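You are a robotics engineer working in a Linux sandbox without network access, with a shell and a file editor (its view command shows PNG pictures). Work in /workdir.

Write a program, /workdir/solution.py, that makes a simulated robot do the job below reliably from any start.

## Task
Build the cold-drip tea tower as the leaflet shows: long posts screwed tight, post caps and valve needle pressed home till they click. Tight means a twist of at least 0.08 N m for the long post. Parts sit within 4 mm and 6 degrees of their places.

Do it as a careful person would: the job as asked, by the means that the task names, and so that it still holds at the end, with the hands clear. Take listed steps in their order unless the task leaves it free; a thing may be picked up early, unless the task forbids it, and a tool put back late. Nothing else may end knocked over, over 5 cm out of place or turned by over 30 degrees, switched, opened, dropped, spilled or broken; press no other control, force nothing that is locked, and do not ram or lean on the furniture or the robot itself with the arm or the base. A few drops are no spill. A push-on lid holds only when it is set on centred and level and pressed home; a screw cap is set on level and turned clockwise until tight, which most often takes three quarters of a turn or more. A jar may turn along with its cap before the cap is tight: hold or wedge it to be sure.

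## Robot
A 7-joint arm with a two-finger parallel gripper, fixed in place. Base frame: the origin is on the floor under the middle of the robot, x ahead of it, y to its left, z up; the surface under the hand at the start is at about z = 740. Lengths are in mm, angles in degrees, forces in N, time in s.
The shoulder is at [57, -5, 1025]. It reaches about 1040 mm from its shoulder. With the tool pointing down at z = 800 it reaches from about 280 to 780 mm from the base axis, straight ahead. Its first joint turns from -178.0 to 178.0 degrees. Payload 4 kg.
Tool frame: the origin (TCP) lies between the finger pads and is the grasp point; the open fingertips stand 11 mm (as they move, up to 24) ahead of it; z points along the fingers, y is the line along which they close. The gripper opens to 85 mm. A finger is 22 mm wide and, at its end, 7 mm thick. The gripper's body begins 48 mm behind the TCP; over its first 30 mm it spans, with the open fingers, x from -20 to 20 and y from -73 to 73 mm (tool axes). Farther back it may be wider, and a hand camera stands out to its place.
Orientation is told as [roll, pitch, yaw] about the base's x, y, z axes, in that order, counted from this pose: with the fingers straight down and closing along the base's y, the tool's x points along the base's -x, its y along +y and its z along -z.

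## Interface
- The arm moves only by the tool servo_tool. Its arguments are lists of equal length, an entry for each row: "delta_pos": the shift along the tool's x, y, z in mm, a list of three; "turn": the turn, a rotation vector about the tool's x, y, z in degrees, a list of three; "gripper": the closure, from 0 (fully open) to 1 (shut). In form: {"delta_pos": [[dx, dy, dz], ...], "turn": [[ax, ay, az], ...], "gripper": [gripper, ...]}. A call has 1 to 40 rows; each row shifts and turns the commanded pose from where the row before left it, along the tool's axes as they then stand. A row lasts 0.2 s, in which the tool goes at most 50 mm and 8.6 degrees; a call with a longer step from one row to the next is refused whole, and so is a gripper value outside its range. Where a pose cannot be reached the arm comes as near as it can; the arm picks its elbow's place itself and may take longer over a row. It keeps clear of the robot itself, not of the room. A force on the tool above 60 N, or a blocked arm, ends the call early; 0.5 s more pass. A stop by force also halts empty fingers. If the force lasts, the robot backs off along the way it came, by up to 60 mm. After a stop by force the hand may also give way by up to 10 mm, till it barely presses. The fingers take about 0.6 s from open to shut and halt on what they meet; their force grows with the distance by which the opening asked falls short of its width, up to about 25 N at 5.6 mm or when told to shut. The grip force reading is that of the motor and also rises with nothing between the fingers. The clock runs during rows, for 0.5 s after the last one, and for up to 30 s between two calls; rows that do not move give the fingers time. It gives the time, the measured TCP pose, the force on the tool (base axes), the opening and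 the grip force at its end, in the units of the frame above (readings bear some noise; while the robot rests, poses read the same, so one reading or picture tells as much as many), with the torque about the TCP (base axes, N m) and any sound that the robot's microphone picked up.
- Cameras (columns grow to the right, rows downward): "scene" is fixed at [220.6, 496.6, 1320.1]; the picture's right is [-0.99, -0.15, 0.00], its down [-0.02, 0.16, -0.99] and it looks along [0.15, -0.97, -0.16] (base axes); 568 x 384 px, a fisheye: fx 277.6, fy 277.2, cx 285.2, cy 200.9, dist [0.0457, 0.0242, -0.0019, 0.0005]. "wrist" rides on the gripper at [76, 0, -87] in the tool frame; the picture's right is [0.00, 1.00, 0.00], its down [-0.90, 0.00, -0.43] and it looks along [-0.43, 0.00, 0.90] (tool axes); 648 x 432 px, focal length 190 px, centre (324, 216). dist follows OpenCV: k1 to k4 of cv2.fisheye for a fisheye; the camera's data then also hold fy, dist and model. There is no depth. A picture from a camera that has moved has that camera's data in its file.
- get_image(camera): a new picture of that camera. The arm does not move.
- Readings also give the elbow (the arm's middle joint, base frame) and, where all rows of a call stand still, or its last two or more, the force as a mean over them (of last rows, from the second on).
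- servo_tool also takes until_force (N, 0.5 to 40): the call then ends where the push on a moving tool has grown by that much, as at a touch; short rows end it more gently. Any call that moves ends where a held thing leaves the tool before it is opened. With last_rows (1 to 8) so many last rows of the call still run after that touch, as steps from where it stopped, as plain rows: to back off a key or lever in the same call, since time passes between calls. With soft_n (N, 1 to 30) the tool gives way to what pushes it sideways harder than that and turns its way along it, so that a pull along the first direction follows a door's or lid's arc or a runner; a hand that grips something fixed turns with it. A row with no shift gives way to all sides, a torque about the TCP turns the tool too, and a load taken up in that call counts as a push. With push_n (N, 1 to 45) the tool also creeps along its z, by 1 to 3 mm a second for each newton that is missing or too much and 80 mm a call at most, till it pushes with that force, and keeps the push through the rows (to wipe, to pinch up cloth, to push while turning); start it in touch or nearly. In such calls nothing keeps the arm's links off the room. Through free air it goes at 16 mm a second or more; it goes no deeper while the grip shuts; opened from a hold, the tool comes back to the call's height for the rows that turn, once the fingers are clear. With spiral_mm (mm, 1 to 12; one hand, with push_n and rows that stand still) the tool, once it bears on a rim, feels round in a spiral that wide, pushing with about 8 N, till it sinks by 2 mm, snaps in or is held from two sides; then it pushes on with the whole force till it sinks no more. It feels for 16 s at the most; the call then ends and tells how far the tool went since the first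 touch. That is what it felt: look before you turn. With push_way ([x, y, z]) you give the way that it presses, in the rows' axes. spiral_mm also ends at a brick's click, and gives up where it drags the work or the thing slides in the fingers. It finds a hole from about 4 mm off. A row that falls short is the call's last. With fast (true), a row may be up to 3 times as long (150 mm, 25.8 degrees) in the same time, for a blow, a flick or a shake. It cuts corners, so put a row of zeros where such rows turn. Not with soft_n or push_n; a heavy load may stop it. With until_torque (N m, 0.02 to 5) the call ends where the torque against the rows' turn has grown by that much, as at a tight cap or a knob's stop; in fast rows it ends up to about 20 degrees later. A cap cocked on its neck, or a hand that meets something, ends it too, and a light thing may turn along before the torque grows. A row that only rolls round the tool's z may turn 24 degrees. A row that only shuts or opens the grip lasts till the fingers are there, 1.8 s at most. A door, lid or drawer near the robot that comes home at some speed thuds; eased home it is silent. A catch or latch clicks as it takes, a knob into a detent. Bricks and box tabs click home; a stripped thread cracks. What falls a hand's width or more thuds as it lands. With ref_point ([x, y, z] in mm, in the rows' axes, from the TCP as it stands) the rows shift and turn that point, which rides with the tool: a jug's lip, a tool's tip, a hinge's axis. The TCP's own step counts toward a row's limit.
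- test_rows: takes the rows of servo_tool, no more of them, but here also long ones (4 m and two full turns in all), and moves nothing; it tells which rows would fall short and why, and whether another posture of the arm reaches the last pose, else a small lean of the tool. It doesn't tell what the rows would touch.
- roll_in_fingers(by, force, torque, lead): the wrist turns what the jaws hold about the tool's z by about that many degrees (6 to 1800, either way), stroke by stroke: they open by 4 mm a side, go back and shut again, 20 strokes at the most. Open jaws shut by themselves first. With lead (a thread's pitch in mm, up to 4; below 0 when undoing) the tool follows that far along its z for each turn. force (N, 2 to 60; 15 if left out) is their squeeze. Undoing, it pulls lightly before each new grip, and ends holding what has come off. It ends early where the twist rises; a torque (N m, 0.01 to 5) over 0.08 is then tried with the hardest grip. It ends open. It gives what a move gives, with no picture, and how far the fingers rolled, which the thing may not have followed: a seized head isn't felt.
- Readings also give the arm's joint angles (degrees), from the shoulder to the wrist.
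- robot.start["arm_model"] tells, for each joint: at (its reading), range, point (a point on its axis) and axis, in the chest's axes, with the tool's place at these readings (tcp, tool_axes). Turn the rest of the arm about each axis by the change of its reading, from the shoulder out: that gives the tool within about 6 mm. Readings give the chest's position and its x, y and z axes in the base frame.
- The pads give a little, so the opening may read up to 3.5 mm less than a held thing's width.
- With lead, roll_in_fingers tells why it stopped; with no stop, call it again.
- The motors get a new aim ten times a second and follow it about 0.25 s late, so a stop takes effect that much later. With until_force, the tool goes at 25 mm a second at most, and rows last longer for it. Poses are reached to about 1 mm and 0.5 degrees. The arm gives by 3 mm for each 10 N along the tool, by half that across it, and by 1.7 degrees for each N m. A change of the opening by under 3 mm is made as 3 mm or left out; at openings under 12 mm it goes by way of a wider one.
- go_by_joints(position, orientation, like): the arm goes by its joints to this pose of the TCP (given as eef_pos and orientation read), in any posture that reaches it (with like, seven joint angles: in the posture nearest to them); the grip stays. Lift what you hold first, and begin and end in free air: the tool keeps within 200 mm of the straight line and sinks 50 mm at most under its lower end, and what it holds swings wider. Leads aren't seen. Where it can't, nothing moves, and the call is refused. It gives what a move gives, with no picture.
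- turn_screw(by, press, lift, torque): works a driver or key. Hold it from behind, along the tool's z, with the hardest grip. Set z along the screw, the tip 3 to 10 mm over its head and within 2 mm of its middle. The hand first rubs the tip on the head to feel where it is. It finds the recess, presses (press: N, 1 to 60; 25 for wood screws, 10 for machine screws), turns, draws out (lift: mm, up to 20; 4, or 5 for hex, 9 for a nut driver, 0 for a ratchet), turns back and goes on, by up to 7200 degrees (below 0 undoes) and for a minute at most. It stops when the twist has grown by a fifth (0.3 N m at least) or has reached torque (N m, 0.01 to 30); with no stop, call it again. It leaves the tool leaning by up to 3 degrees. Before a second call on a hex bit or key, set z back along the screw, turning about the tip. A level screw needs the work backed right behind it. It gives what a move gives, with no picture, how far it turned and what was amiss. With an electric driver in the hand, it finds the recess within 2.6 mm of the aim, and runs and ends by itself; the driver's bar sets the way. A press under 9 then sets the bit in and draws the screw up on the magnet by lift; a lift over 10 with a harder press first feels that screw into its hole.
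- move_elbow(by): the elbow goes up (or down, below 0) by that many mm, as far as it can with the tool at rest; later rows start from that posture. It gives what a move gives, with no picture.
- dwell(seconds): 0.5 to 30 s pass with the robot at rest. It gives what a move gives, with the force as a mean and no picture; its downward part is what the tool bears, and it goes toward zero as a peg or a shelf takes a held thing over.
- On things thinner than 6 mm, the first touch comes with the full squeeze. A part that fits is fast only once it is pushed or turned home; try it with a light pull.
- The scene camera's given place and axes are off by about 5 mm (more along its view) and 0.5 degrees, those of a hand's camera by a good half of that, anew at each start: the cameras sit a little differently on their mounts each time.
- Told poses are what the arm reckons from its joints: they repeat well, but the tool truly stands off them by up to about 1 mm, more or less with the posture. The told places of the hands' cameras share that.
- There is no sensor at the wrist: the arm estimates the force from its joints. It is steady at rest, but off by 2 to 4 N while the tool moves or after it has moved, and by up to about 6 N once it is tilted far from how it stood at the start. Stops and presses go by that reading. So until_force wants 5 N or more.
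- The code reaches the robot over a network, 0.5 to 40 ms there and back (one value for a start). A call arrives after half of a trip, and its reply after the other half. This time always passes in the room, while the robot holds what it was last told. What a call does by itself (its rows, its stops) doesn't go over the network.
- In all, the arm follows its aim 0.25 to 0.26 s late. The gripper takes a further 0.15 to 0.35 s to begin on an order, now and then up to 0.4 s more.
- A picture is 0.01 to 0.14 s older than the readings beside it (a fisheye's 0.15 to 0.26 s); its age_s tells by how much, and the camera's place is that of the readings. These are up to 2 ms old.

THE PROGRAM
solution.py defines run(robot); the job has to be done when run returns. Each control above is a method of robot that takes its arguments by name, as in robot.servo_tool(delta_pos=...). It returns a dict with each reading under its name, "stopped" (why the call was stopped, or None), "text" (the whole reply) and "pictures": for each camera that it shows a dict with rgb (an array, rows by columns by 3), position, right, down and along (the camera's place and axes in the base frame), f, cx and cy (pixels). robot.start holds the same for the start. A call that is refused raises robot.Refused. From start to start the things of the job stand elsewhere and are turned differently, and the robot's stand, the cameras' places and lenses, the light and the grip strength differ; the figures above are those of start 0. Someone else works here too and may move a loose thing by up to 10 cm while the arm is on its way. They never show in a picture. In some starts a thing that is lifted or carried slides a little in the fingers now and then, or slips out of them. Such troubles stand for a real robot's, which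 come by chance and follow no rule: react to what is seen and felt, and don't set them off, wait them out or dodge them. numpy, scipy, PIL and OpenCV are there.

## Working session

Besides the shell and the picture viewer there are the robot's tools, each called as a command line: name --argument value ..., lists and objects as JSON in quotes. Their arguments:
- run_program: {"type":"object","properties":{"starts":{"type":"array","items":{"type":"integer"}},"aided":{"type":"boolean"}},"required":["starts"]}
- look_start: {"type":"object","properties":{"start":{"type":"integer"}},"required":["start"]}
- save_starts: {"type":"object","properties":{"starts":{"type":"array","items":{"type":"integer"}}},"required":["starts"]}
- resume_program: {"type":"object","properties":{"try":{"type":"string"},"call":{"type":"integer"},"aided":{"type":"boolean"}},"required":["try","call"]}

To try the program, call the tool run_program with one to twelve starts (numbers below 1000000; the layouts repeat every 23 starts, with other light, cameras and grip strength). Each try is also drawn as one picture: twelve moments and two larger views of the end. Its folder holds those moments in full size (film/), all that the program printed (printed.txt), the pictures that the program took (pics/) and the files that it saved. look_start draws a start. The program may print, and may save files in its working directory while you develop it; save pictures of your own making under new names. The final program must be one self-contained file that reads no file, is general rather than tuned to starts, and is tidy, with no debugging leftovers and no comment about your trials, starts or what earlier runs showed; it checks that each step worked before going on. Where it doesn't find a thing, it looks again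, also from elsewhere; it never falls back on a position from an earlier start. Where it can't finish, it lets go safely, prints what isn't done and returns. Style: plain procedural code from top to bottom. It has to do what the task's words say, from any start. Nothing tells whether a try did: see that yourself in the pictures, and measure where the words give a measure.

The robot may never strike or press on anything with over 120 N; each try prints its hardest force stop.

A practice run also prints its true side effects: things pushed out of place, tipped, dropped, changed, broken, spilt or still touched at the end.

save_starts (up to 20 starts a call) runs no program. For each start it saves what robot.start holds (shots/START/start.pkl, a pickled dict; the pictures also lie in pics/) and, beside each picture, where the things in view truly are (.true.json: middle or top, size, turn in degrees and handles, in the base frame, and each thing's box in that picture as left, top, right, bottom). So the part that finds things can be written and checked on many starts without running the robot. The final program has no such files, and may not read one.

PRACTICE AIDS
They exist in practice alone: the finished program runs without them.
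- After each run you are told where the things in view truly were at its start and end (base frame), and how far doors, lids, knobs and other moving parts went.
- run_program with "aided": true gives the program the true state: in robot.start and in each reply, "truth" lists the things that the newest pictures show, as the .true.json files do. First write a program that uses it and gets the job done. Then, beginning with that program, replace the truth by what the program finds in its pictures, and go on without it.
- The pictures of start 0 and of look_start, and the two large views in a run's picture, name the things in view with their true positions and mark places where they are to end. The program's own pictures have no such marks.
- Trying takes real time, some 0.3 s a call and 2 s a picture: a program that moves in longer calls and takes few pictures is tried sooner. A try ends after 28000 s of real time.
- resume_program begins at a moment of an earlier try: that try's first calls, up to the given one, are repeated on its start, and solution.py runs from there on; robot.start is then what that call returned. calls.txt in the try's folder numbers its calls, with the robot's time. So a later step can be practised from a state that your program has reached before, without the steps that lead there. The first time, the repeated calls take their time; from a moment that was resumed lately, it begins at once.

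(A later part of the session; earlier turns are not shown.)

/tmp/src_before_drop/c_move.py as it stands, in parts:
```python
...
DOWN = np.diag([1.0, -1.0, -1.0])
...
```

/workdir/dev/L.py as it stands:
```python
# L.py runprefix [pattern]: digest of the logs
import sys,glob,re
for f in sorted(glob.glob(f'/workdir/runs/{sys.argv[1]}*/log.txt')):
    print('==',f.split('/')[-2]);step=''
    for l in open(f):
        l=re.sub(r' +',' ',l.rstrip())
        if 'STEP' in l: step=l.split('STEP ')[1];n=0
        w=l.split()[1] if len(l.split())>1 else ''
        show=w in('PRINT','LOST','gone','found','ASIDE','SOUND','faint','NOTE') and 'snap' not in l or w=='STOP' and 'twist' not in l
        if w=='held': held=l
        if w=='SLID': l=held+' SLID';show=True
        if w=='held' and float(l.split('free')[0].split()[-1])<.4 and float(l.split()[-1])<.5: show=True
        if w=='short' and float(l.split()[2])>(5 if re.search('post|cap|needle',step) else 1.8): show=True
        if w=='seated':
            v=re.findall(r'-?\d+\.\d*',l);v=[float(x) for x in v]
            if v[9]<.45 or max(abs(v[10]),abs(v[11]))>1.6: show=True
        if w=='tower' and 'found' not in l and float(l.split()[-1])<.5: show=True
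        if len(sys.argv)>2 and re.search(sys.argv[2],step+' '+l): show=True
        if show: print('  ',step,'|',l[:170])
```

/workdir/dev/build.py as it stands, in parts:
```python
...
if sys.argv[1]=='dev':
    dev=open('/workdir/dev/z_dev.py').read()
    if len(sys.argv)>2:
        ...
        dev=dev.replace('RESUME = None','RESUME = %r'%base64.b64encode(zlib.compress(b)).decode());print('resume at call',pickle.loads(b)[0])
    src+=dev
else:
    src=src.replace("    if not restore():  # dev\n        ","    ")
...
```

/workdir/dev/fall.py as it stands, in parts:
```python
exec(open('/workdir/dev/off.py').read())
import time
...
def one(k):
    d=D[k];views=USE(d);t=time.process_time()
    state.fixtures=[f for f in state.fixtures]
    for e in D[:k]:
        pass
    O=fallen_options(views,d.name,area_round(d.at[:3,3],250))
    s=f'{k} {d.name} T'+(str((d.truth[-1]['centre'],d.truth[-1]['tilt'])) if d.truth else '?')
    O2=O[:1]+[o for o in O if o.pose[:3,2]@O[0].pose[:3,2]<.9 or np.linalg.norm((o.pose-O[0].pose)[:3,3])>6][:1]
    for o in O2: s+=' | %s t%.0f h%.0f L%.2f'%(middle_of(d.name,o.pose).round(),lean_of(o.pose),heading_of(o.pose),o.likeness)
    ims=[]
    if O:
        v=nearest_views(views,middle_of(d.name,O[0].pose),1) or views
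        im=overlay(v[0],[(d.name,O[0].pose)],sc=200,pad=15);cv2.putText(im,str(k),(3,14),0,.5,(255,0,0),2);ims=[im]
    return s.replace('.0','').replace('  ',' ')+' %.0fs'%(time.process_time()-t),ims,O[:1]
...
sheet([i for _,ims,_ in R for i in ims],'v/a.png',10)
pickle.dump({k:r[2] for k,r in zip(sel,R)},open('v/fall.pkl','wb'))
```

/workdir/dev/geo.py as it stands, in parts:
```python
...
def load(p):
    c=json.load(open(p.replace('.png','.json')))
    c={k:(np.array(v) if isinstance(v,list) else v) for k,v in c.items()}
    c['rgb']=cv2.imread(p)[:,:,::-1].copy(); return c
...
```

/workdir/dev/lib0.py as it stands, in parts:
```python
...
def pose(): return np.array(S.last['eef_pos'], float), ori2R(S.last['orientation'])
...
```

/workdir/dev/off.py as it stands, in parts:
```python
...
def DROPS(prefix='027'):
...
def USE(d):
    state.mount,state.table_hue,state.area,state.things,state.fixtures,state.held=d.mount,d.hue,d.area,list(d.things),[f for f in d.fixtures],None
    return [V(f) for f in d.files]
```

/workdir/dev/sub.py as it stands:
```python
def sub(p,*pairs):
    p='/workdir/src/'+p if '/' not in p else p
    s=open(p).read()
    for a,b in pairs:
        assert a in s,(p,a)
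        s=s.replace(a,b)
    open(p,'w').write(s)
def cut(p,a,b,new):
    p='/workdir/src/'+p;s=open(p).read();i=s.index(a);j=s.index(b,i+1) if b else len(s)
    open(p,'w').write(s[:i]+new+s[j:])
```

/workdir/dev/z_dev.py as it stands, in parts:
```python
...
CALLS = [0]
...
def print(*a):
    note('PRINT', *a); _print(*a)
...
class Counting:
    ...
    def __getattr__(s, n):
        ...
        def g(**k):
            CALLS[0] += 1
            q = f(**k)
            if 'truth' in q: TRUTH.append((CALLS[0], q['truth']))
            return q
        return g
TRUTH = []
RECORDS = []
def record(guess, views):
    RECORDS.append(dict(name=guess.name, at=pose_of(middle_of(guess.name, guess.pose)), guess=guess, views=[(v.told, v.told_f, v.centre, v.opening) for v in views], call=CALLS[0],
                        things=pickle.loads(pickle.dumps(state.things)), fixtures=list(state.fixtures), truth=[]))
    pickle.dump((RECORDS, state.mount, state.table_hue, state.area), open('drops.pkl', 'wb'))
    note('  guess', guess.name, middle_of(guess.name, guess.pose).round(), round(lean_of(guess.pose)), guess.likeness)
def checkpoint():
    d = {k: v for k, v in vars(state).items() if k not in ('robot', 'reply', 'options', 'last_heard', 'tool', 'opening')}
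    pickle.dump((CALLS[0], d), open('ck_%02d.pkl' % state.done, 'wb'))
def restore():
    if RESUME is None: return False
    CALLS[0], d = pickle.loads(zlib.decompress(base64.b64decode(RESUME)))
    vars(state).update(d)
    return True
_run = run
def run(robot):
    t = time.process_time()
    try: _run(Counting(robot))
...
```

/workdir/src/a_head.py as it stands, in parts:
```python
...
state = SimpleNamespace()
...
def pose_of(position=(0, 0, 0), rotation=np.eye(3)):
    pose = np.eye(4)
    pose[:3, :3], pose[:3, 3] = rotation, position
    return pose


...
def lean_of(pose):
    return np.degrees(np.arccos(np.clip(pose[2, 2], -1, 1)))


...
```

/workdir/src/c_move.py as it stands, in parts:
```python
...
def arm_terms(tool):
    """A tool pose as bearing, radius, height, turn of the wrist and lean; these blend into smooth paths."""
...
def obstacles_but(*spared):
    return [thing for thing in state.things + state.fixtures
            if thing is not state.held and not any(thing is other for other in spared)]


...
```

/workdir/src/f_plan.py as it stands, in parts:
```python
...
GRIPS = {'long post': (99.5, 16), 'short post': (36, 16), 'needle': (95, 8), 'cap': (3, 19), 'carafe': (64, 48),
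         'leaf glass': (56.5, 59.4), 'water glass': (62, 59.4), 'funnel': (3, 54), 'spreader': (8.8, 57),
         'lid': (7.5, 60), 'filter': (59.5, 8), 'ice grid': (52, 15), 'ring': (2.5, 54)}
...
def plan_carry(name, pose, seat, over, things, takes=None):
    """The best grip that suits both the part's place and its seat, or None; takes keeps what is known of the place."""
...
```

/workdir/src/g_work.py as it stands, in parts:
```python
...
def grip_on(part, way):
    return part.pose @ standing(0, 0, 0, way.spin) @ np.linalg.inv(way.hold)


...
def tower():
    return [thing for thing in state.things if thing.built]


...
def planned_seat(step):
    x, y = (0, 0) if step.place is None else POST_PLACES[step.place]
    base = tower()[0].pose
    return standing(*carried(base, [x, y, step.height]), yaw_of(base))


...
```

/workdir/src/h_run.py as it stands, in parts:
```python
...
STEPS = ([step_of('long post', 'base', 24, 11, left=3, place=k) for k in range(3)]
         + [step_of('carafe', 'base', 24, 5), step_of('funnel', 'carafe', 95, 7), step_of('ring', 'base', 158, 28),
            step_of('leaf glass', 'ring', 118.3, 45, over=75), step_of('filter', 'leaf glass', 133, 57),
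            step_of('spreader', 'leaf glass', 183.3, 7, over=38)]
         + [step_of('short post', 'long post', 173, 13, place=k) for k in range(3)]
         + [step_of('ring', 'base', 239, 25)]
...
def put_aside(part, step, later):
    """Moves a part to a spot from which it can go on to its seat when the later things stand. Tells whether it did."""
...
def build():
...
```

```bash
cd /workdir; python - <<'E'
exec(open('/workdir/dev/sub.py').read())
sub('dev/z_dev.py',("""            CALLS[0] += 1
            q = f(**k)
""","""            CALLS[0] += 1
            forced = n == 'servo_tool' and sabotage(k)
            q = f(**k)
            if forced: q = dict(q, stopped='FORCED: the held thing left the tool')
"""),("TRUTH = []\n","""TRUTH = []
DROP_RATE, DROP_SALT, DROP_STEPS = 0.0, 0, None
SAB = dict(step=-1, wait=None, count=0)
def sabotage(k):
    if not state.held or state.closure < 1 or 'until_force' in k: SAB['count'] = 0; return False
    if SAB['step'] != state.done:
        rng = np.random.default_rng([int(tower()[0].pose[0, 3] // 7), state.done, DROP_SALT])
        armed = rng.random() < DROP_RATE and (DROP_STEPS is None or state.done in DROP_STEPS)
        SAB.update(step=state.done, wait=(2 if rng.random() < .45 else 3) if armed else None, rng=rng)
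    SAB['count'] += 1
    n = len(k['gripper'])
    if SAB['wait'] is None or SAB['count'] < SAB['wait'] or n < 4: return False
    row = min(n - 2, SAB['rng'].integers(2, 6)) if SAB['wait'] == 2 else SAB['rng'].integers(1, max(2, n - 4))
    SAB['wait'] = None
    for key in ('delta_pos', 'turn'): k[key] = k[key][:row + 2] + [[0, 0, 0]] * 2
    k['gripper'] = [1.0 if i < row - 1 else max(0, 1 - (GRIPS[state.held.name][1] + 6) / 85) for i in range(len(k['turn']))]
    return True
"""))
sub('dev/build.py',("    src+=dev\n","""    import os
    if os.environ.get('DROP'): dev=dev.replace('DROP_STEPS = 0.0, 0, None','DROP_STEPS = '+os.environ['DROP'])
    src+=dev
"""))
cut('../dev/L.py',"        if w=='seated':","        if w=='tower'","""        if w=='seated':
            v=[float(x) for x in re.findall(r'-?\\d+\\.\\d*',l)]
            if v[2]<.45 or max(abs(v[3]),abs(v[4]))>2.2: show=True
""")
sub('dev/L.py',("'faint','NOTE')","'NOTE','guess')"),("and 'snap' not in l or w=='STOP' and 'twist' not in l","and 'snap' not in l and 'thud' not in l or w=='STOP' and 'twist' not in l and 'FORCED' not in l"))
E
DROP="0.35,0,None" python dev/build.py dev
cat > dev/plan.py <<'E'
# offline: plans for the found poses of the drop experiment
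exec(open('/workdir/dev/off.py').read())
exec(open('/workdir/src/h_run.py').read())
import time
D=DROPS('027');F=pickle.load(open('v/fall.pkl','rb'));note=lambda *a:0
def lift_off(part,way): raise StopIteration(way)
for k,o in F.items():
    if not o: continue
    d=D[k];USE(d);part=o[0];state.things.append(part)
    if lean_of(part.pose)<5: continue
    step=next(s for s in STEPS if s.name==d.name);n=STEPS.index(step)
    state.things+=[SimpleNamespace(name=s.name,pose=planned_seat(s),built=True) for s in STEPS[:n]]
    t=time.time();w=plan_carry(d.name,part.pose,planned_seat(step),step.over,obstacles_but(part));how='direct';L=[];note=lambda *a:L.append(a)
    if not w:
        try: put_aside(part,step,obstacles_but(part));how='NONE'
        except StopIteration as e: w=e.value;how='aside %d'%L[0][-1]
    print(k,d.name,round(lean_of(part.pose)),how,*(['tilt %.0f'%lean_of(pose_of(rotation=DOWN)@w.hold),'merit %.0f room %.0f'%(w.merit,w.room),arm_terms(grip_on(part,w)).round()] if w else []),'%.1fs'%(time.time()-t))
E
sed -i 's/O=fallen_options(views,d.name,area_round(d.at\[:3,3\],250))/O=sorted(fallen_options(views,d.name,area_round(d.at[:3,3],250),[]),key=lambda o:-o.likeness)/' dev/fall.py
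export OMP_NUM_THREADS=1 OPENBLAS_NUM_THREADS=1; python dev/fall.py 027 0 5 8 9 11 16 17 24 26 29 31 32 33 36 38 40 42 43 45 46 47 48 ; python dev/plan.py
```

```text
0 needle T? | [529. 23. 770.] t96 h82 L0.47 | [529. 22. 771.] t84 h-98 L0.44 3s
5 spreader T([514, -214, 751], 8) | [ 515. -215. 758.] t172 h49 L0.80 | [ 515. -214. 752.] t8 h-131 L0.80 5s
8 water glass T([631, -233, 770], 90) | [ 632. -233. 770.] t90 h-33 L0.64 | [ 638. -238. 770.] t90 h-34 L0.39 5s
9 filter T([441, -601, 752], 104) | [ 438. -598. 752.] t109 h-101 L0.36 | [ 589. -478. 752.] t104 h-85 L0.30 3s
11 cap T([645, -51, 750], 90) | [646. -51. 750.] t90 h-91 L0.90 | [646. -50. 750.] t125 h-91 L0.79 4s
16 ice grid T([865, -181, 756], 106) | [ 864. -181. 756.] t106 h38 L0.71 | [ 861. -176. 756.] t106 h25 L0.43 3s
17 cap T([470, -211, 750], 125) | [ 471. -211. 750.] t125 h-110 L0.95 | [ 472. -207. 753.] t51 h71 L0.76 4s
24 filter T([599, -560, 752], 104) | [ 599. -560. 752.] t104 h-41 L0.63 | [ 593. -557. 752.] t104 h163 L0.28 3s
26 spreader T([488, -174, 748], 180) | [ 486. -175. 748.] t180 h-26 L0.59 | [ 486. -174. 748.] t0 h-103 L0.38 5s
29 cap T? | [ 455. -102. 750.] t125 h87 L0.42 | [ 455. -103. 749.] t90 h79 L0.41 4s
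31 lid T([479, -412, 748], 0) | [ 479. -412. 748.] t0 h4 L0.69 | [ 479. -412. 749.] t180 h-79 L0.60 5s
32 filter T([591, -512, 752], 104) | [ 590. -513. 752.] t104 h-14 L0.57 | [ 584. -505. 781.] t42 h1 L0.27 3s
33 water glass T([748, -140, 770], 90) | [ 748. -142. 770.] t90 h-18 L0.57 | [ 759. -146. 770.] t90 h156 L0.38 5s
36 long post T([462, 618, 748], 90) | [462. 618. 748.] t90 h146 L0.64 | [464. 616. 749.] t88 h-35 L0.33 4s
38 short post T([465, 341, 748], 90) | [465. 341. 748.] t90 h-166 L0.68 | [464. 341. 753.] t87 h14 L0.43 4s
40 spreader T([567, -208, 766], 0) | [ 567. -208. 768.] t1 h107 L0.71 | [ 566. -208. 774.] t176 h-5 L0.66 4s
42 leaf glass T([604, 143, 767], 84) | [604. 143. 768.] t84 h144 L0.64 | [600. 142. 768.] t84 h161 L0.27 6s
43 cap T([708, -1, 750], 180) | [708. -2. 750.] t180 h-141 L0.64 | [707. -2. 760.] t6 h80 L0.54 3s
45 water glass T([313, -113, 768], 90) | [ 313. -112. 770.] t90 h-106 L0.59 | [ 312. -122. 770.] t90 h76 L0.38 5s
46 filter T([579, -52, 752], 104) | [607. 154. 777.] t120 h-50 L0.23 | [603. 155. 779.] t37 h160 L0.22 3s
47 long post T([422, 341, 760], 82) | [422. 342. 748.] t90 h152 L0.46 | [424. 340. 748.] t90 h-26 L0.34 4s
48 ring T([544, 229, 777], 23) | [544. 229. 777.] t23 h124 L0.84 | [543. 230. 785.] t8 h155 L0.34 4s
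0 needle 96 direct tilt 45 merit -17 room 15 [  10.  486.  785. -107.  -48.   18.] 2.1s
5 spreader 172 aside 72 tilt 135 merit -38 room -4 [-26. 508. 773. -51.  43.  26.] 0.3s
8 water glass 90 aside 90 tilt 90 merit 9 room 9 [-22. 620. 784. -11. -10.   2.] 5.2s
9 filter 109 aside 104 tilt 135 merit -4 room 14 [-57. 700. 779. 135. -17. -20.] 12.1s
11 cap 90 NONE 5.6s
16 ice grid 106 aside 106 tilt 135 merit -26 room -11 [ -12.  827.  772. -122.   16.  -27.] 12.2s
17 cap 125 aside 90 tilt 124 merit -31 room -11 [-26. 466. 776. -76.  -1.  12.] 5.2s
24 filter 104 aside 104 tilt 124 merit -3 room 11 [-46. 795. 772.   5.   2. -20.] 10.4s
26 spreader 180 NONE 0.2s
29 cap 125 aside 90 tilt 114 merit -39 room -26 [-15. 402. 775. 112.  -5. -20.] 6.9s
32 filter 104 aside 104 tilt 114 merit 5 room 10 [-44. 731. 774.  31.   5.  -9.] 9.5s
33 water glass 90 aside 90 tilt 90 merit -5 room -5 [-12. 704. 784.  -6.   0.   0.] 7.2s
36 long post 90 NONE 2.9s
38 short post 90 NONE 117.4s
42 leaf glass 84 direct tilt 66 merit -25 room 7 [ 18. 541. 786. -52. -17.  -7.] 1.0s
43 cap 180 aside 90 tilt 124 merit -14 room 11 [ -1. 634. 765.  41.  37. -42.] 12.1s
45 water glass 90 direct tilt 45 merit -5 room 17 [-30. 283. 778. 104.  44.  11.] 0.2s
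46 filter 120 NONE 6.8s
47 long post 90 NONE 9.6s
48 ring 23 direct tilt 0 merit -6 room 7 [ 29. 576. 781. -55. -23.  -2.] 0.3s
```

```bash
cd /workdir && wc -l src/*.py dev/*.py && ls && ls tries 2>/dev/null | tail -5
```

```text
   116 src/a_head.py
   276 src/b_fit.py
   297 src/c_move.py
   302 src/d_find.py
   133 src/d_more.py
   136 src/e_look.py
   119 src/f_plan.py
   288 src/g_work.py
   195 src/h_run.py
    19 dev/L.py
    16 dev/build.py
    11 dev/crop.py
    41 dev/exp.py
    24 dev/fall.py
    17 dev/geo.py
    17 dev/hand.py
    12 dev/held.py
    17 dev/kin.py
    16 dev/leaf.py
    93 dev/lib0.py
     6 dev/m1.py
    16 dev/m2.py
     6 dev/m3.py
    65 dev/meas.py
    23 dev/mkheld.py
    11 dev/mont.py
    12 dev/o1.py
    12 dev/o2.py
   110 dev/off.py
    23 dev/p1.py
    10 dev/p2.py
    17 dev/plan.py
    14 dev/q.py
    14 dev/s1.py
    29 dev/s2.py
    40 dev/s3.py
    16 dev/s4.py
    22 dev/s5.py
     9 dev/s6.py
    10 dev/sub.py
    19 dev/t1.py
    11 dev/t2.py
    19 dev/t3.py
     6 dev/tr.py
    70 dev/z_dev.py
  2735 total
dev
pics
runs
shots
solution.py
src
start0
v
```

```bash
cd /workdir && cat src/a_head.py src/b_fit.py
```

```text
"""Builds the cold-drip tea tower in the order of its leaflet.

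Every part is known as a stack of round segments. The program finds the parts by colour and
outline in the wrist camera's pictures, measures each held part and its seat in the same picture,
lowers it under a force guard and looks at the result. Lengths are in mm, angles in degrees.
A pose is a 4 x 4 matrix; a part's origin is the middle of its foot and its z is its axis.
"""
import itertools
from functools import cache
from types import SimpleNamespace

import cv2
import numpy as np
from scipy.spatial.transform import Rotation

TABLE = 740.0
RACK_FLOOR, RACK_TOP = TABLE + 6, TABLE + 30
UP = np.array([0.0, 0.0, 1.0])
POST_CIRCLE = 66.0
POST_PLACES = [(POST_CIRCLE * np.cos(a), POST_CIRCLE * np.sin(a)) for a in np.radians([90, 210, 330])]


def segment(z0, z1, r0, r1=None, bore=0.0, at=(0.0, 0.0)):
    """A round piece from height z0 (radius r0) to z1 (radius r1); without a radius it is a hole."""
    return SimpleNamespace(z0=z0, z1=z1, r0=r0, r1=r0 if r1 is None else r1, bore=bore, at=np.array(at))


def post(shoulder, top):
    return [segment(0, shoulder, 7.94), segment(shoulder, top - 2.3, 3.95), segment(top - 2.3, top, 3.95, 2.5)]


def plug(spigot, radius, bore):
    return [segment(0, 7.2, spigot), segment(7.2, 15.9, radius), segment(15.9, 17, radius, radius - 1, bore)]


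SHAPES = {
    'base': [segment(3, 23.3, 94.5), segment(24, 29, 43, bore=39.9), segment(24, 24, 0, bore=39.9)]
            + [segment(24, 34.7, 2.7, at=place) for place in POST_PLACES],
    'ring': [segment(0, 15, 80, bore=26), segment(0, 0, 0, bore=26)]
            + [segment(0, 15, 0, bore=4.4, at=place) for place in POST_PLACES],
    'long post': post(134, 162),
    'short post': post(66, 91),
    'needle': [segment(0, 4, 2.3, 3.95), segment(4, 116, 3.95), segment(116, 118, 3.95, 2.9)],
    'carafe': [segment(0, 31, 38), segment(31, 56, 38, 24), segment(56, 78, 24, bore=20.4)],
    'leaf glass': [segment(0, 9.5, 6.8), segment(9.5, 54, 24.8), segment(54, 72, 29.7, bore=21.5)],
    'water glass': [segment(0, 9.5, 6.8), segment(9.5, 40, 24.8), segment(40, 94, 29.7, bore=26)],
    'funnel': [segment(0, 7.2, 19.4), segment(7.2, 16.7, 26.85), segment(7.7, 7.7, 0, bore=4.8)],
    'spreader': plug(20.5, 28.6, 8.8),
    'lid': plug(24.8, 30.05, 8.35),
    'filter': [segment(0, 4, 18.5, 20.7), segment(4, 72, 3.9), segment(72, 74, 3.9, 2.5)],
    'ice grid': [segment(0, 4, 23, 25.1), segment(4, 64.7, 7.4), segment(64.7, 66, 7.4, 6.5, bore=4.4)],
    'cap': [segment(0, 12, 9.5), segment(12, 15.5, 9.5, 8.6), segment(15.5, 18.5, 8.6, 6.4), segment(18.5, 20.5, 6.4, 3)],
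}
SHAPES['base marks'] = SHAPES['base'][3:]
SHAPES['ring marks'] = [segment(15, 15, 0, bore=4.4, at=place) for place in POST_PLACES]
RACKED = ('long post', 'short post', 'needle')
DISCS = ('funnel', 'spreader', 'lid')
GLASSES = ('carafe', 'leaf glass', 'water glass')

state = SimpleNamespace()


# ---------------------------------------------------------------- geometry

def pose_of(position=(0, 0, 0), rotation=np.eye(3)):
    pose = np.eye(4)
    pose[:3, :3], pose[:3, 3] = rotation, position
    return pose


def turn_by(vector):
    return Rotation.from_rotvec(np.asarray(vector, float), degrees=True).as_matrix()


def turn_of(rotation):
    return Rotation.from_matrix(rotation).as_rotvec(degrees=True)


def standing(x, y, z=TABLE, yaw=0.0):
    return pose_of((x, y, z), turn_by([0, 0, yaw]))


def carried(pose, points):
    return np.asarray(points, float) @ pose[:3, :3].T + pose[:3, 3]


def shifted(pose, shift):
    return pose_of(shift) @ pose


def nudged(pose, step, frame):
    """The pose moved by step: a shift along the frame's axes and a turn about them."""
    return frame @ pose_of(step[:3], turn_by(step[3:])) @ np.linalg.inv(frame) @ pose


def unit(vectors):
    return vectors / (np.linalg.norm(vectors, axis=-1, keepdims=True) + 1e-12)


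def lean_of(pose):
    return np.degrees(np.arccos(np.clip(pose[2, 2], -1, 1)))


def yaw_of(pose):
    return np.degrees(np.arctan2(pose[1, 0], pose[0, 0]))


def wrapped(angle, period=360.0):
    return (angle + period / 2) % period - period / 2


def finger_reach(opening):
    """How far the fingertips stand ahead of the TCP."""
    return min(24.5, np.sqrt(57.15 ** 2 - (opening / 2 - 5.2) ** 2) - 32.3)


# ---------------------------------------------------------------- outlines in pictures

def view_of(picture, tool, opening):
    """A picture with its gradients and its camera's pose."""
    axes = np.stack([picture['right'], picture['down'], picture['along']], 1)
    told = pose_of(picture['position'], Rotation.from_matrix(axes).as_matrix())
    image = cv2.GaussianBlur(picture['rgb'].astype(np.float32), (0, 0), 0.6)
    linear = cv2.GaussianBlur(picture['rgb'].astype(np.float32) ** 2 / 255, (0, 0), 0.6)
    light = cv2.GaussianBlur(linear, (0, 0), 8.0) + 15
    slope = [cv2.Scharr(linear, cv2.CV_32F, *axis) / 32 / light for axis in ((1, 0), (0, 1))]
    slope = [2.2 * s - 1.2 * s.mean(2, keepdims=True) for s in slope]  # hue tells more than shading does
    noise = max(float(np.median(np.linalg.norm(slope[0][:230], axis=2))), 0.014)
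    view = SimpleNamespace(told=told, told_f=picture['f'], centre=np.array([picture['cx'], picture['cy']]) - 0.5,
                           image=image, slope=[s / noise for s in slope], tool=tool, opening=opening, masks={})
    correct_camera(view)
    return view


def correct_camera(view):
    view.camera = view.told @ pose_of(state.mount[:3], turn_by(state.mount[3:6]))
    view.f = view.told_f * (1 + state.mount[6] / 100)


def in_camera(view, points):
    return (points - view.camera[:3, 3]) @ view.camera[:3, :3]


def project(view, points):
    local = in_camera(view, points)
    return view.centre + view.f * local[..., :2] / np.maximum(local[..., 2:], 1.0)


def sample(image, pixels, how=cv2.INTER_LINEAR):
    grid = pixels.reshape(-1, pixels.shape[-2], 2).astype(np.float32)
    return cv2.remap(image, grid, None, how).reshape(pixels.shape[:-1] + image.shape[2:])


def behind_shape(points, eye, shape, pose, margin):
    """Which points a shape, grown by the margin, hides from the eye."""
    inverse = np.linalg.inv(pose)
    start = carried(inverse, points)
    way = carried(inverse, eye) - start + 1e-9
    hidden = np.zeros(len(points), bool)
    for piece in shape:
        if not piece.r0:
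            continue
        ends = (np.array([[piece.z0 - margin], [piece.z1 + margin]]) - start[:, 2]) / way[:, 2]
        first, last = np.clip(np.sort(ends, 0), 0, 1)
        side = start[:, :2] - piece.at
        nearest = np.clip(-(side * way[:, :2]).sum(1) / (way[:, :2] ** 2).sum(1), first, last)
        along = np.stack([nearest, first, last])
        radii = np.linalg.norm(side + along[..., None] * way[:, :2], axis=2)
        outside = np.interp(start[:, 2] + along * way[:, 2], [piece.z0, piece.z1], [piece.r0, piece.r1])
        hidden |= (last > first) & (radii < outside + margin).any(0) & (radii.max(0) > piece.bore - margin)
    return hidden


def gripper_boxes(opening):
    """Fingers, links and body as boxes (lowest corner, highest corner) in the tool's frame."""
    half, tip = opening / 2, finger_reach(opening)
    right = [((-11.5, half, tip - 38), (11.5, half + 8, tip + 0.5)),
             ((-9, half + 7, tip - 40), (9, half + 15, tip - 6)),
             ((-19, max(half - 6, 5), tip - 56), (19, half + 32, tip - 37)),
             ((-20, max(half / 2 - 4, 5), -60), (20, min(half + 50, 73), tip - 54)),
             ((-20, 20, -95), (20, 66 + half / 6, -48))]
    left = [((lo[0], -hi[1], lo[2]), (hi[0], -lo[1], hi[2])) for lo, hi in right]
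    return np.array(right + left + [((-20, -40, -100), (20, 40, -47)), ((-38, -38, -145), (38, 38, -99))], float)


def behind_gripper(view, points):
    inverse = np.linalg.inv(view.tool)
    start = carried(inverse, points)[:, None, None]
    way = carried(inverse, view.camera[:3, 3]) - start + 1e-9
    ends = (gripper_boxes(view.opening) - start) / way
    return (np.maximum(ends.min(2).max(2), 0) < np.minimum(ends.max(2).min(2), 1)).any(1)


def in_sight(view, points, covers=(), border=4):
    """Which points lie in the picture, hidden neither by the gripper nor by the covering (name, pose) pairs."""
    pixels = project(view, points)
    size = np.array(view.image.shape[1::-1])
    seen = (pixels > border).all(1) & (pixels < size - border).all(1) & (in_camera(view, points)[:, 2] > 20)
    seen &= ~behind_gripper(view, points)
    for name, pose in covers:
        seen &= ~behind_shape(points, view.camera[:3, 3], SHAPES[name], pose, 0.7)
    return seen


def outline(view, name, pose, covers=(), spacing=2.0):
    """The visible points of a part's rims and flanks, the outline's normals in the picture, and the points whose
    motion they show. For a slim piece these lie on its axis, since its width tells nothing sure of its distance."""
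    shape = SHAPES[name]
    eye = carried(np.linalg.inv(pose), view.camera[:3, 3])
    gap = spacing * np.linalg.norm(eye - [0, 0, shape[-1].z1 / 2]) / view.f
    middles, spokes, ways, rims = [], [], [], set()
    for piece in shape:
        for z, radius in ((piece.z0, piece.r0 or piece.bore), (piece.z1, piece.r1), (piece.z1, piece.bore)):
            if radius:
                rims.add((*piece.at, z, radius))
        if piece.r0 and piece.z1 - piece.z0 > 5:
            z = np.arange(piece.z0 + gap / 2, piece.z1, gap * (3 if piece.z1 - piece.z0 > 5 * piece.r0 else 1))
            flare = (piece.r1 - piece.r0) / (piece.z1 - piece.z0)
            side = eye[:2] - piece.at
            cosine = (piece.r0 + flare * (eye[2] - piece.z0)) / np.linalg.norm(side)
            if abs(cosine) < 0.98:
                for angle in np.arctan2(side[1], side[0]) + np.array([-1, 1]) * np.arccos(cosine):
                    out = np.array([np.cos(angle), np.sin(angle), 0])
                    middles.append(np.c_[np.tile(piece.at, (len(z), 1)), z])
                    spokes.append((piece.r0 + flare * (z[:, None] - piece.z0)) * out)
                    ways.append(np.tile(flare * out + UP, (len(z), 1)))
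    for x, y, z, radius in sorted(rims):
        angle = np.linspace(0, 2 * np.pi, int(np.clip(2 * np.pi * radius / gap, 16, 160)), endpoint=False)
        middles.append(np.tile([x, y, z], (len(angle), 1)))
        spokes.append(radius * np.c_[np.cos(angle), np.sin(angle), 0 * angle])
        ways.append(np.cross(UP, spokes[-1]))
    middles, spokes, ways = map(np.concatenate, (middles, spokes, ways))
    points = carried(pose, middles + spokes)
    movers = carried(pose, middles + spokes * (np.linalg.norm(spokes, axis=1, keepdims=True) > 10))
    seen = in_sight(view, points, covers)
    on_bore = np.isclose(np.linalg.norm(spokes, axis=1), shape[-1].bore)
    if name not in GLASSES:
        seen &= ~behind_shape(points, view.camera[:3, 3], shape, pose, -0.15) | on_bore & (name == 'funnel' and eye[2] > 40)
    if name in RACKED and pose[2, 2] > 0.9 and pose[2, 3] < RACK_FLOOR + 8:
        seen &= points[:, 2] > RACK_TOP
    if name in ('cap', 'lid', 'spreader'):  # rounded rims show only in the silhouette
        seen &= on_bore | ~behind_shape(2 * points - view.camera[:3, 3], view.camera[:3, 3], shape, pose, -0.3)
    along = unit(project(view, points + 0.1 * unit(ways) @ pose[:3, :3].T) - project(view, points))[seen]
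    return points[seen], np.stack([along[:, 1], -along[:, 0]], 1), movers[seen]


def edge_strength(view, pixels, normals, how=cv2.INTER_LINEAR):
    """The change of colour across the normals, in units of the picture's noise."""
    across = sum(sample(view.slope[k], pixels, how) * normals[..., k:k + 1] for k in (0, 1))
    return np.sqrt((across ** 2).sum(-1))


def nearest_edges(view, points, normals, window):
    """How far each outline point lies from the picture's edge along its normal, and that edge's weight."""
    offsets = np.arange(-window - 0.5, window + 0.51, 0.5)
    pixels = project(view, points)[:, None] + offsets[:, None] * normals[:, None]
    strength = edge_strength(view, pixels, normals[:, None], cv2.INTER_CUBIC)
    before, here, after = strength[:, :-2], strength[:, 1:-1], strength[:, 2:]
    merit = ((here >= before) & (here > after)) * np.sqrt(here) * np.exp(-0.5 * (offsets[1:-1] / window) ** 2)
    pick = np.arange(len(points)), merit.argmax(1)
    before, here, after = before[pick], here[pick], after[pick]
    distance = offsets[1:-1][pick[1]] + 0.25 * (after - before) / np.maximum(2 * here - before - after, 1e-6)
    weight = (merit[pick] > 0) * np.clip((here - 1.5) / 4.0, 0, 1)
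    return np.where(weight > 0, distance, 0.0), weight


def pixel_rates(view, points, normals, frame):
    """Pixels along the normals for each mm of shift and each degree of turn in the frame."""
    local = in_camera(view, points)
    rate = np.c_[normals, -(normals * local[:, :2]).sum(1) / local[:, 2]] * (view.f / local[:, 2:])
    rate = rate @ view.camera[:3, :3].T
    turning = np.radians(np.cross(points - frame[:3, 3], rate))
    return np.c_[rate @ frame[:3, :3], turning @ frame[:3, :3]]


def match_weights(distance, weight, window):
    """Weights that shut out edges far from the outline; neighbouring points count as partly one."""
    return 2.0 * weight / (1 + (distance / (0.3 * window + 0.05)) ** 2)


def fit_together(views, parts, spread, frame, covers=(), windows=(3, 2, 1.5, 1, 1), first=np.zeros(6)):
    """Moves the outlines of (name, pose) pairs as one body onto the pictures' edges, beginning at a first step.

    spread says how far the body may be off in the six ways of the frame (0: not at all).
    Gives the step in these six ways and the share of the outlines that lies on an edge.
    """
    stiffness = 1 / np.maximum(spread, 1e-3) ** 2
    gone, drawn_at, share = first, np.inf, 0.0
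    for window in windows:
        if abs(gone - drawn_at).max() > 0.7:
            drawn_at, undo = gone, np.linalg.inv(nudged(np.eye(4), gone, frame))
            lines = [(view, *outline(view, name, nudged(pose, gone, frame), [cover for cover in covers if cover[1] is not pose]))
                     for view in views for name, pose in parts]
            lines = [line for line in lines if len(line[1])]
        if sum(len(line[1]) for line in lines) < 12:
            return gone, 0.0
        since = nudged(undo, gone, frame)
        rate = np.concatenate([pixel_rates(view, carried(since, movers), normals, frame) for view, _, normals, movers in lines])
        distance, weight = np.hstack([nearest_edges(view, carried(since, points), normals, window) for view, points, normals, _ in lines])
        step = np.zeros(6)
        for _ in range(4):
            weighted = rate.T * match_weights(distance - rate @ step, weight, window)
            step = np.linalg.solve(weighted @ rate + np.diag(stiffness), weighted @ distance - stiffness * gone)
        gone = gone + step
        share = float(np.mean(np.minimum(2 * weight, 1) * (abs(distance - rate @ step) < 0.7)))
    return gone, share


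def step_between(pose, other, frame):
    move = np.linalg.inv(frame) @ other @ np.linalg.inv(pose) @ frame
    return np.r_[move[:3, 3], turn_of(move[:3, :3])]


def fit(views, name, pose, spread, frame=None, covers=(), windows=(3, 2, 1.5, 1, 1), first=None):
    """Fits one part that is expected at the pose, beginning there or at a first pose. Gives its pose and share."""
    frame = pose_of(pose[:3, 3]) if frame is None else frame
    first = step_between(pose, pose if first is None else first, frame)
    step, share = fit_together(views, [(name, pose)], np.array(spread, float), frame, covers, windows, first)
    return nudged(pose, step, frame), share


def outline_scores(views, name, pose, moves, covers=()):
    """How well the part's outline lies on edges after each of the moves (poses applied in the base frame)."""
    total, count = np.zeros(len(moves)), 0
    for view in views:
        points, normals, _ = outline(view, name, pose, covers, spacing=3.0)
        if len(points):
            moved = points @ moves[:, :3, :3].transpose(0, 2, 1) + moves[:, None, :3, 3]
            strength = edge_strength(view, project(view, moved), normals[None])
            total += (strength ** 2 / (strength ** 2 + 16)).sum(1)
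            count += len(points)
    return total / max(count, 30)


def grid_steps(ranges):
    """All steps that combine the given values; ranges maps one of the six ways to its values."""
    steps = np.zeros((int(np.prod([len(values) for values in ranges.values()])), 6))
    for way, values in zip(ranges, np.meshgrid(*ranges.values())):
        steps[:, way] = values.ravel()
    return steps


def moves_in(frame, steps):
    moves = np.tile(np.eye(4), (len(steps), 1, 1))
    moves[:, :3, :3], moves[:, :3, 3] = turn_by(steps[:, 3:]), steps[:, :3]
    return frame @ moves @ np.linalg.inv(frame)


def span(reach, step):
    return np.arange(-round(reach / step), round(reach / step) + 1) * step


def search(views, name, pose, ranges, frame=None, covers=()):
    """The pose on a grid round the given one whose outline lies best on edges, with its score."""
    moves = moves_in(pose_of(pose[:3, 3]) if frame is None else frame, grid_steps(ranges))
    scores = outline_scores(views, name, pose, moves, covers)
    return moves[scores.argmax()] @ pose, float(scores.max())


def calibrate(views, parts, sideways):
    """Finds the camera's true mount and focal length from standing parts; its sideways shift, which may be
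    as large as given, shows only in views from several sides."""
    names, poses = [name for name, _ in parts], [pose for _, pose in parts]
    spread = np.r_[sideways, 3, 3, 0.4, 0.4, 0.4, 0.7, np.full(3 * len(parts), 30)]
    for window in (6, 5, 4, 4, 3, 3, 2, 1.5, 1, 1):
        rates, distances, weights = [], [], []
        for view in views:
            for k, name in enumerate(names):
                points, normals, _ = outline(view, name, poses[k])
                if len(points):
                    rate = np.zeros((len(points), len(spread)))
                    rate[:, :6] = -pixel_rates(view, points, normals, view.camera)
                    rate[:, 6] = ((project(view, points) - view.centre) * normals).sum(1) / 100
                    rate[:, 7 + 3 * k:10 + 3 * k] = pixel_rates(view, points, normals, pose_of(poses[k][:3, 3]))[:, [0, 1, 5]]
                    distance, weight = nearest_edges(view, points, normals, window)
                    rates.append(rate)
                    distances.append(distance)
                    weights.append(weight)
        rate, distance, weight = map(np.concatenate, (rates, distances, weights))
        gone = np.r_[state.mount, np.zeros(3 * len(parts))]
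        step = np.zeros(len(spread))
        for _ in range(4):
            weighted = rate.T * match_weights(distance - rate @ step, weight, window)
            step = np.linalg.solve(weighted @ rate + np.diag(spread ** -2), weighted @ distance - gone / spread ** 2)
        state.mount = state.mount + step[:7]
        for k, (x, y, yaw) in enumerate(step[7:].reshape(-1, 3)):
            poses[k] = nudged(poses[k], np.array([x, y, 0, 0, 0, yaw]), pose_of(poses[k][:3, 3]))
        for view in views:
            correct_camera(view)
    return poses, float(np.median(abs(distance - rate @ step)[weight > 0.5]))
```

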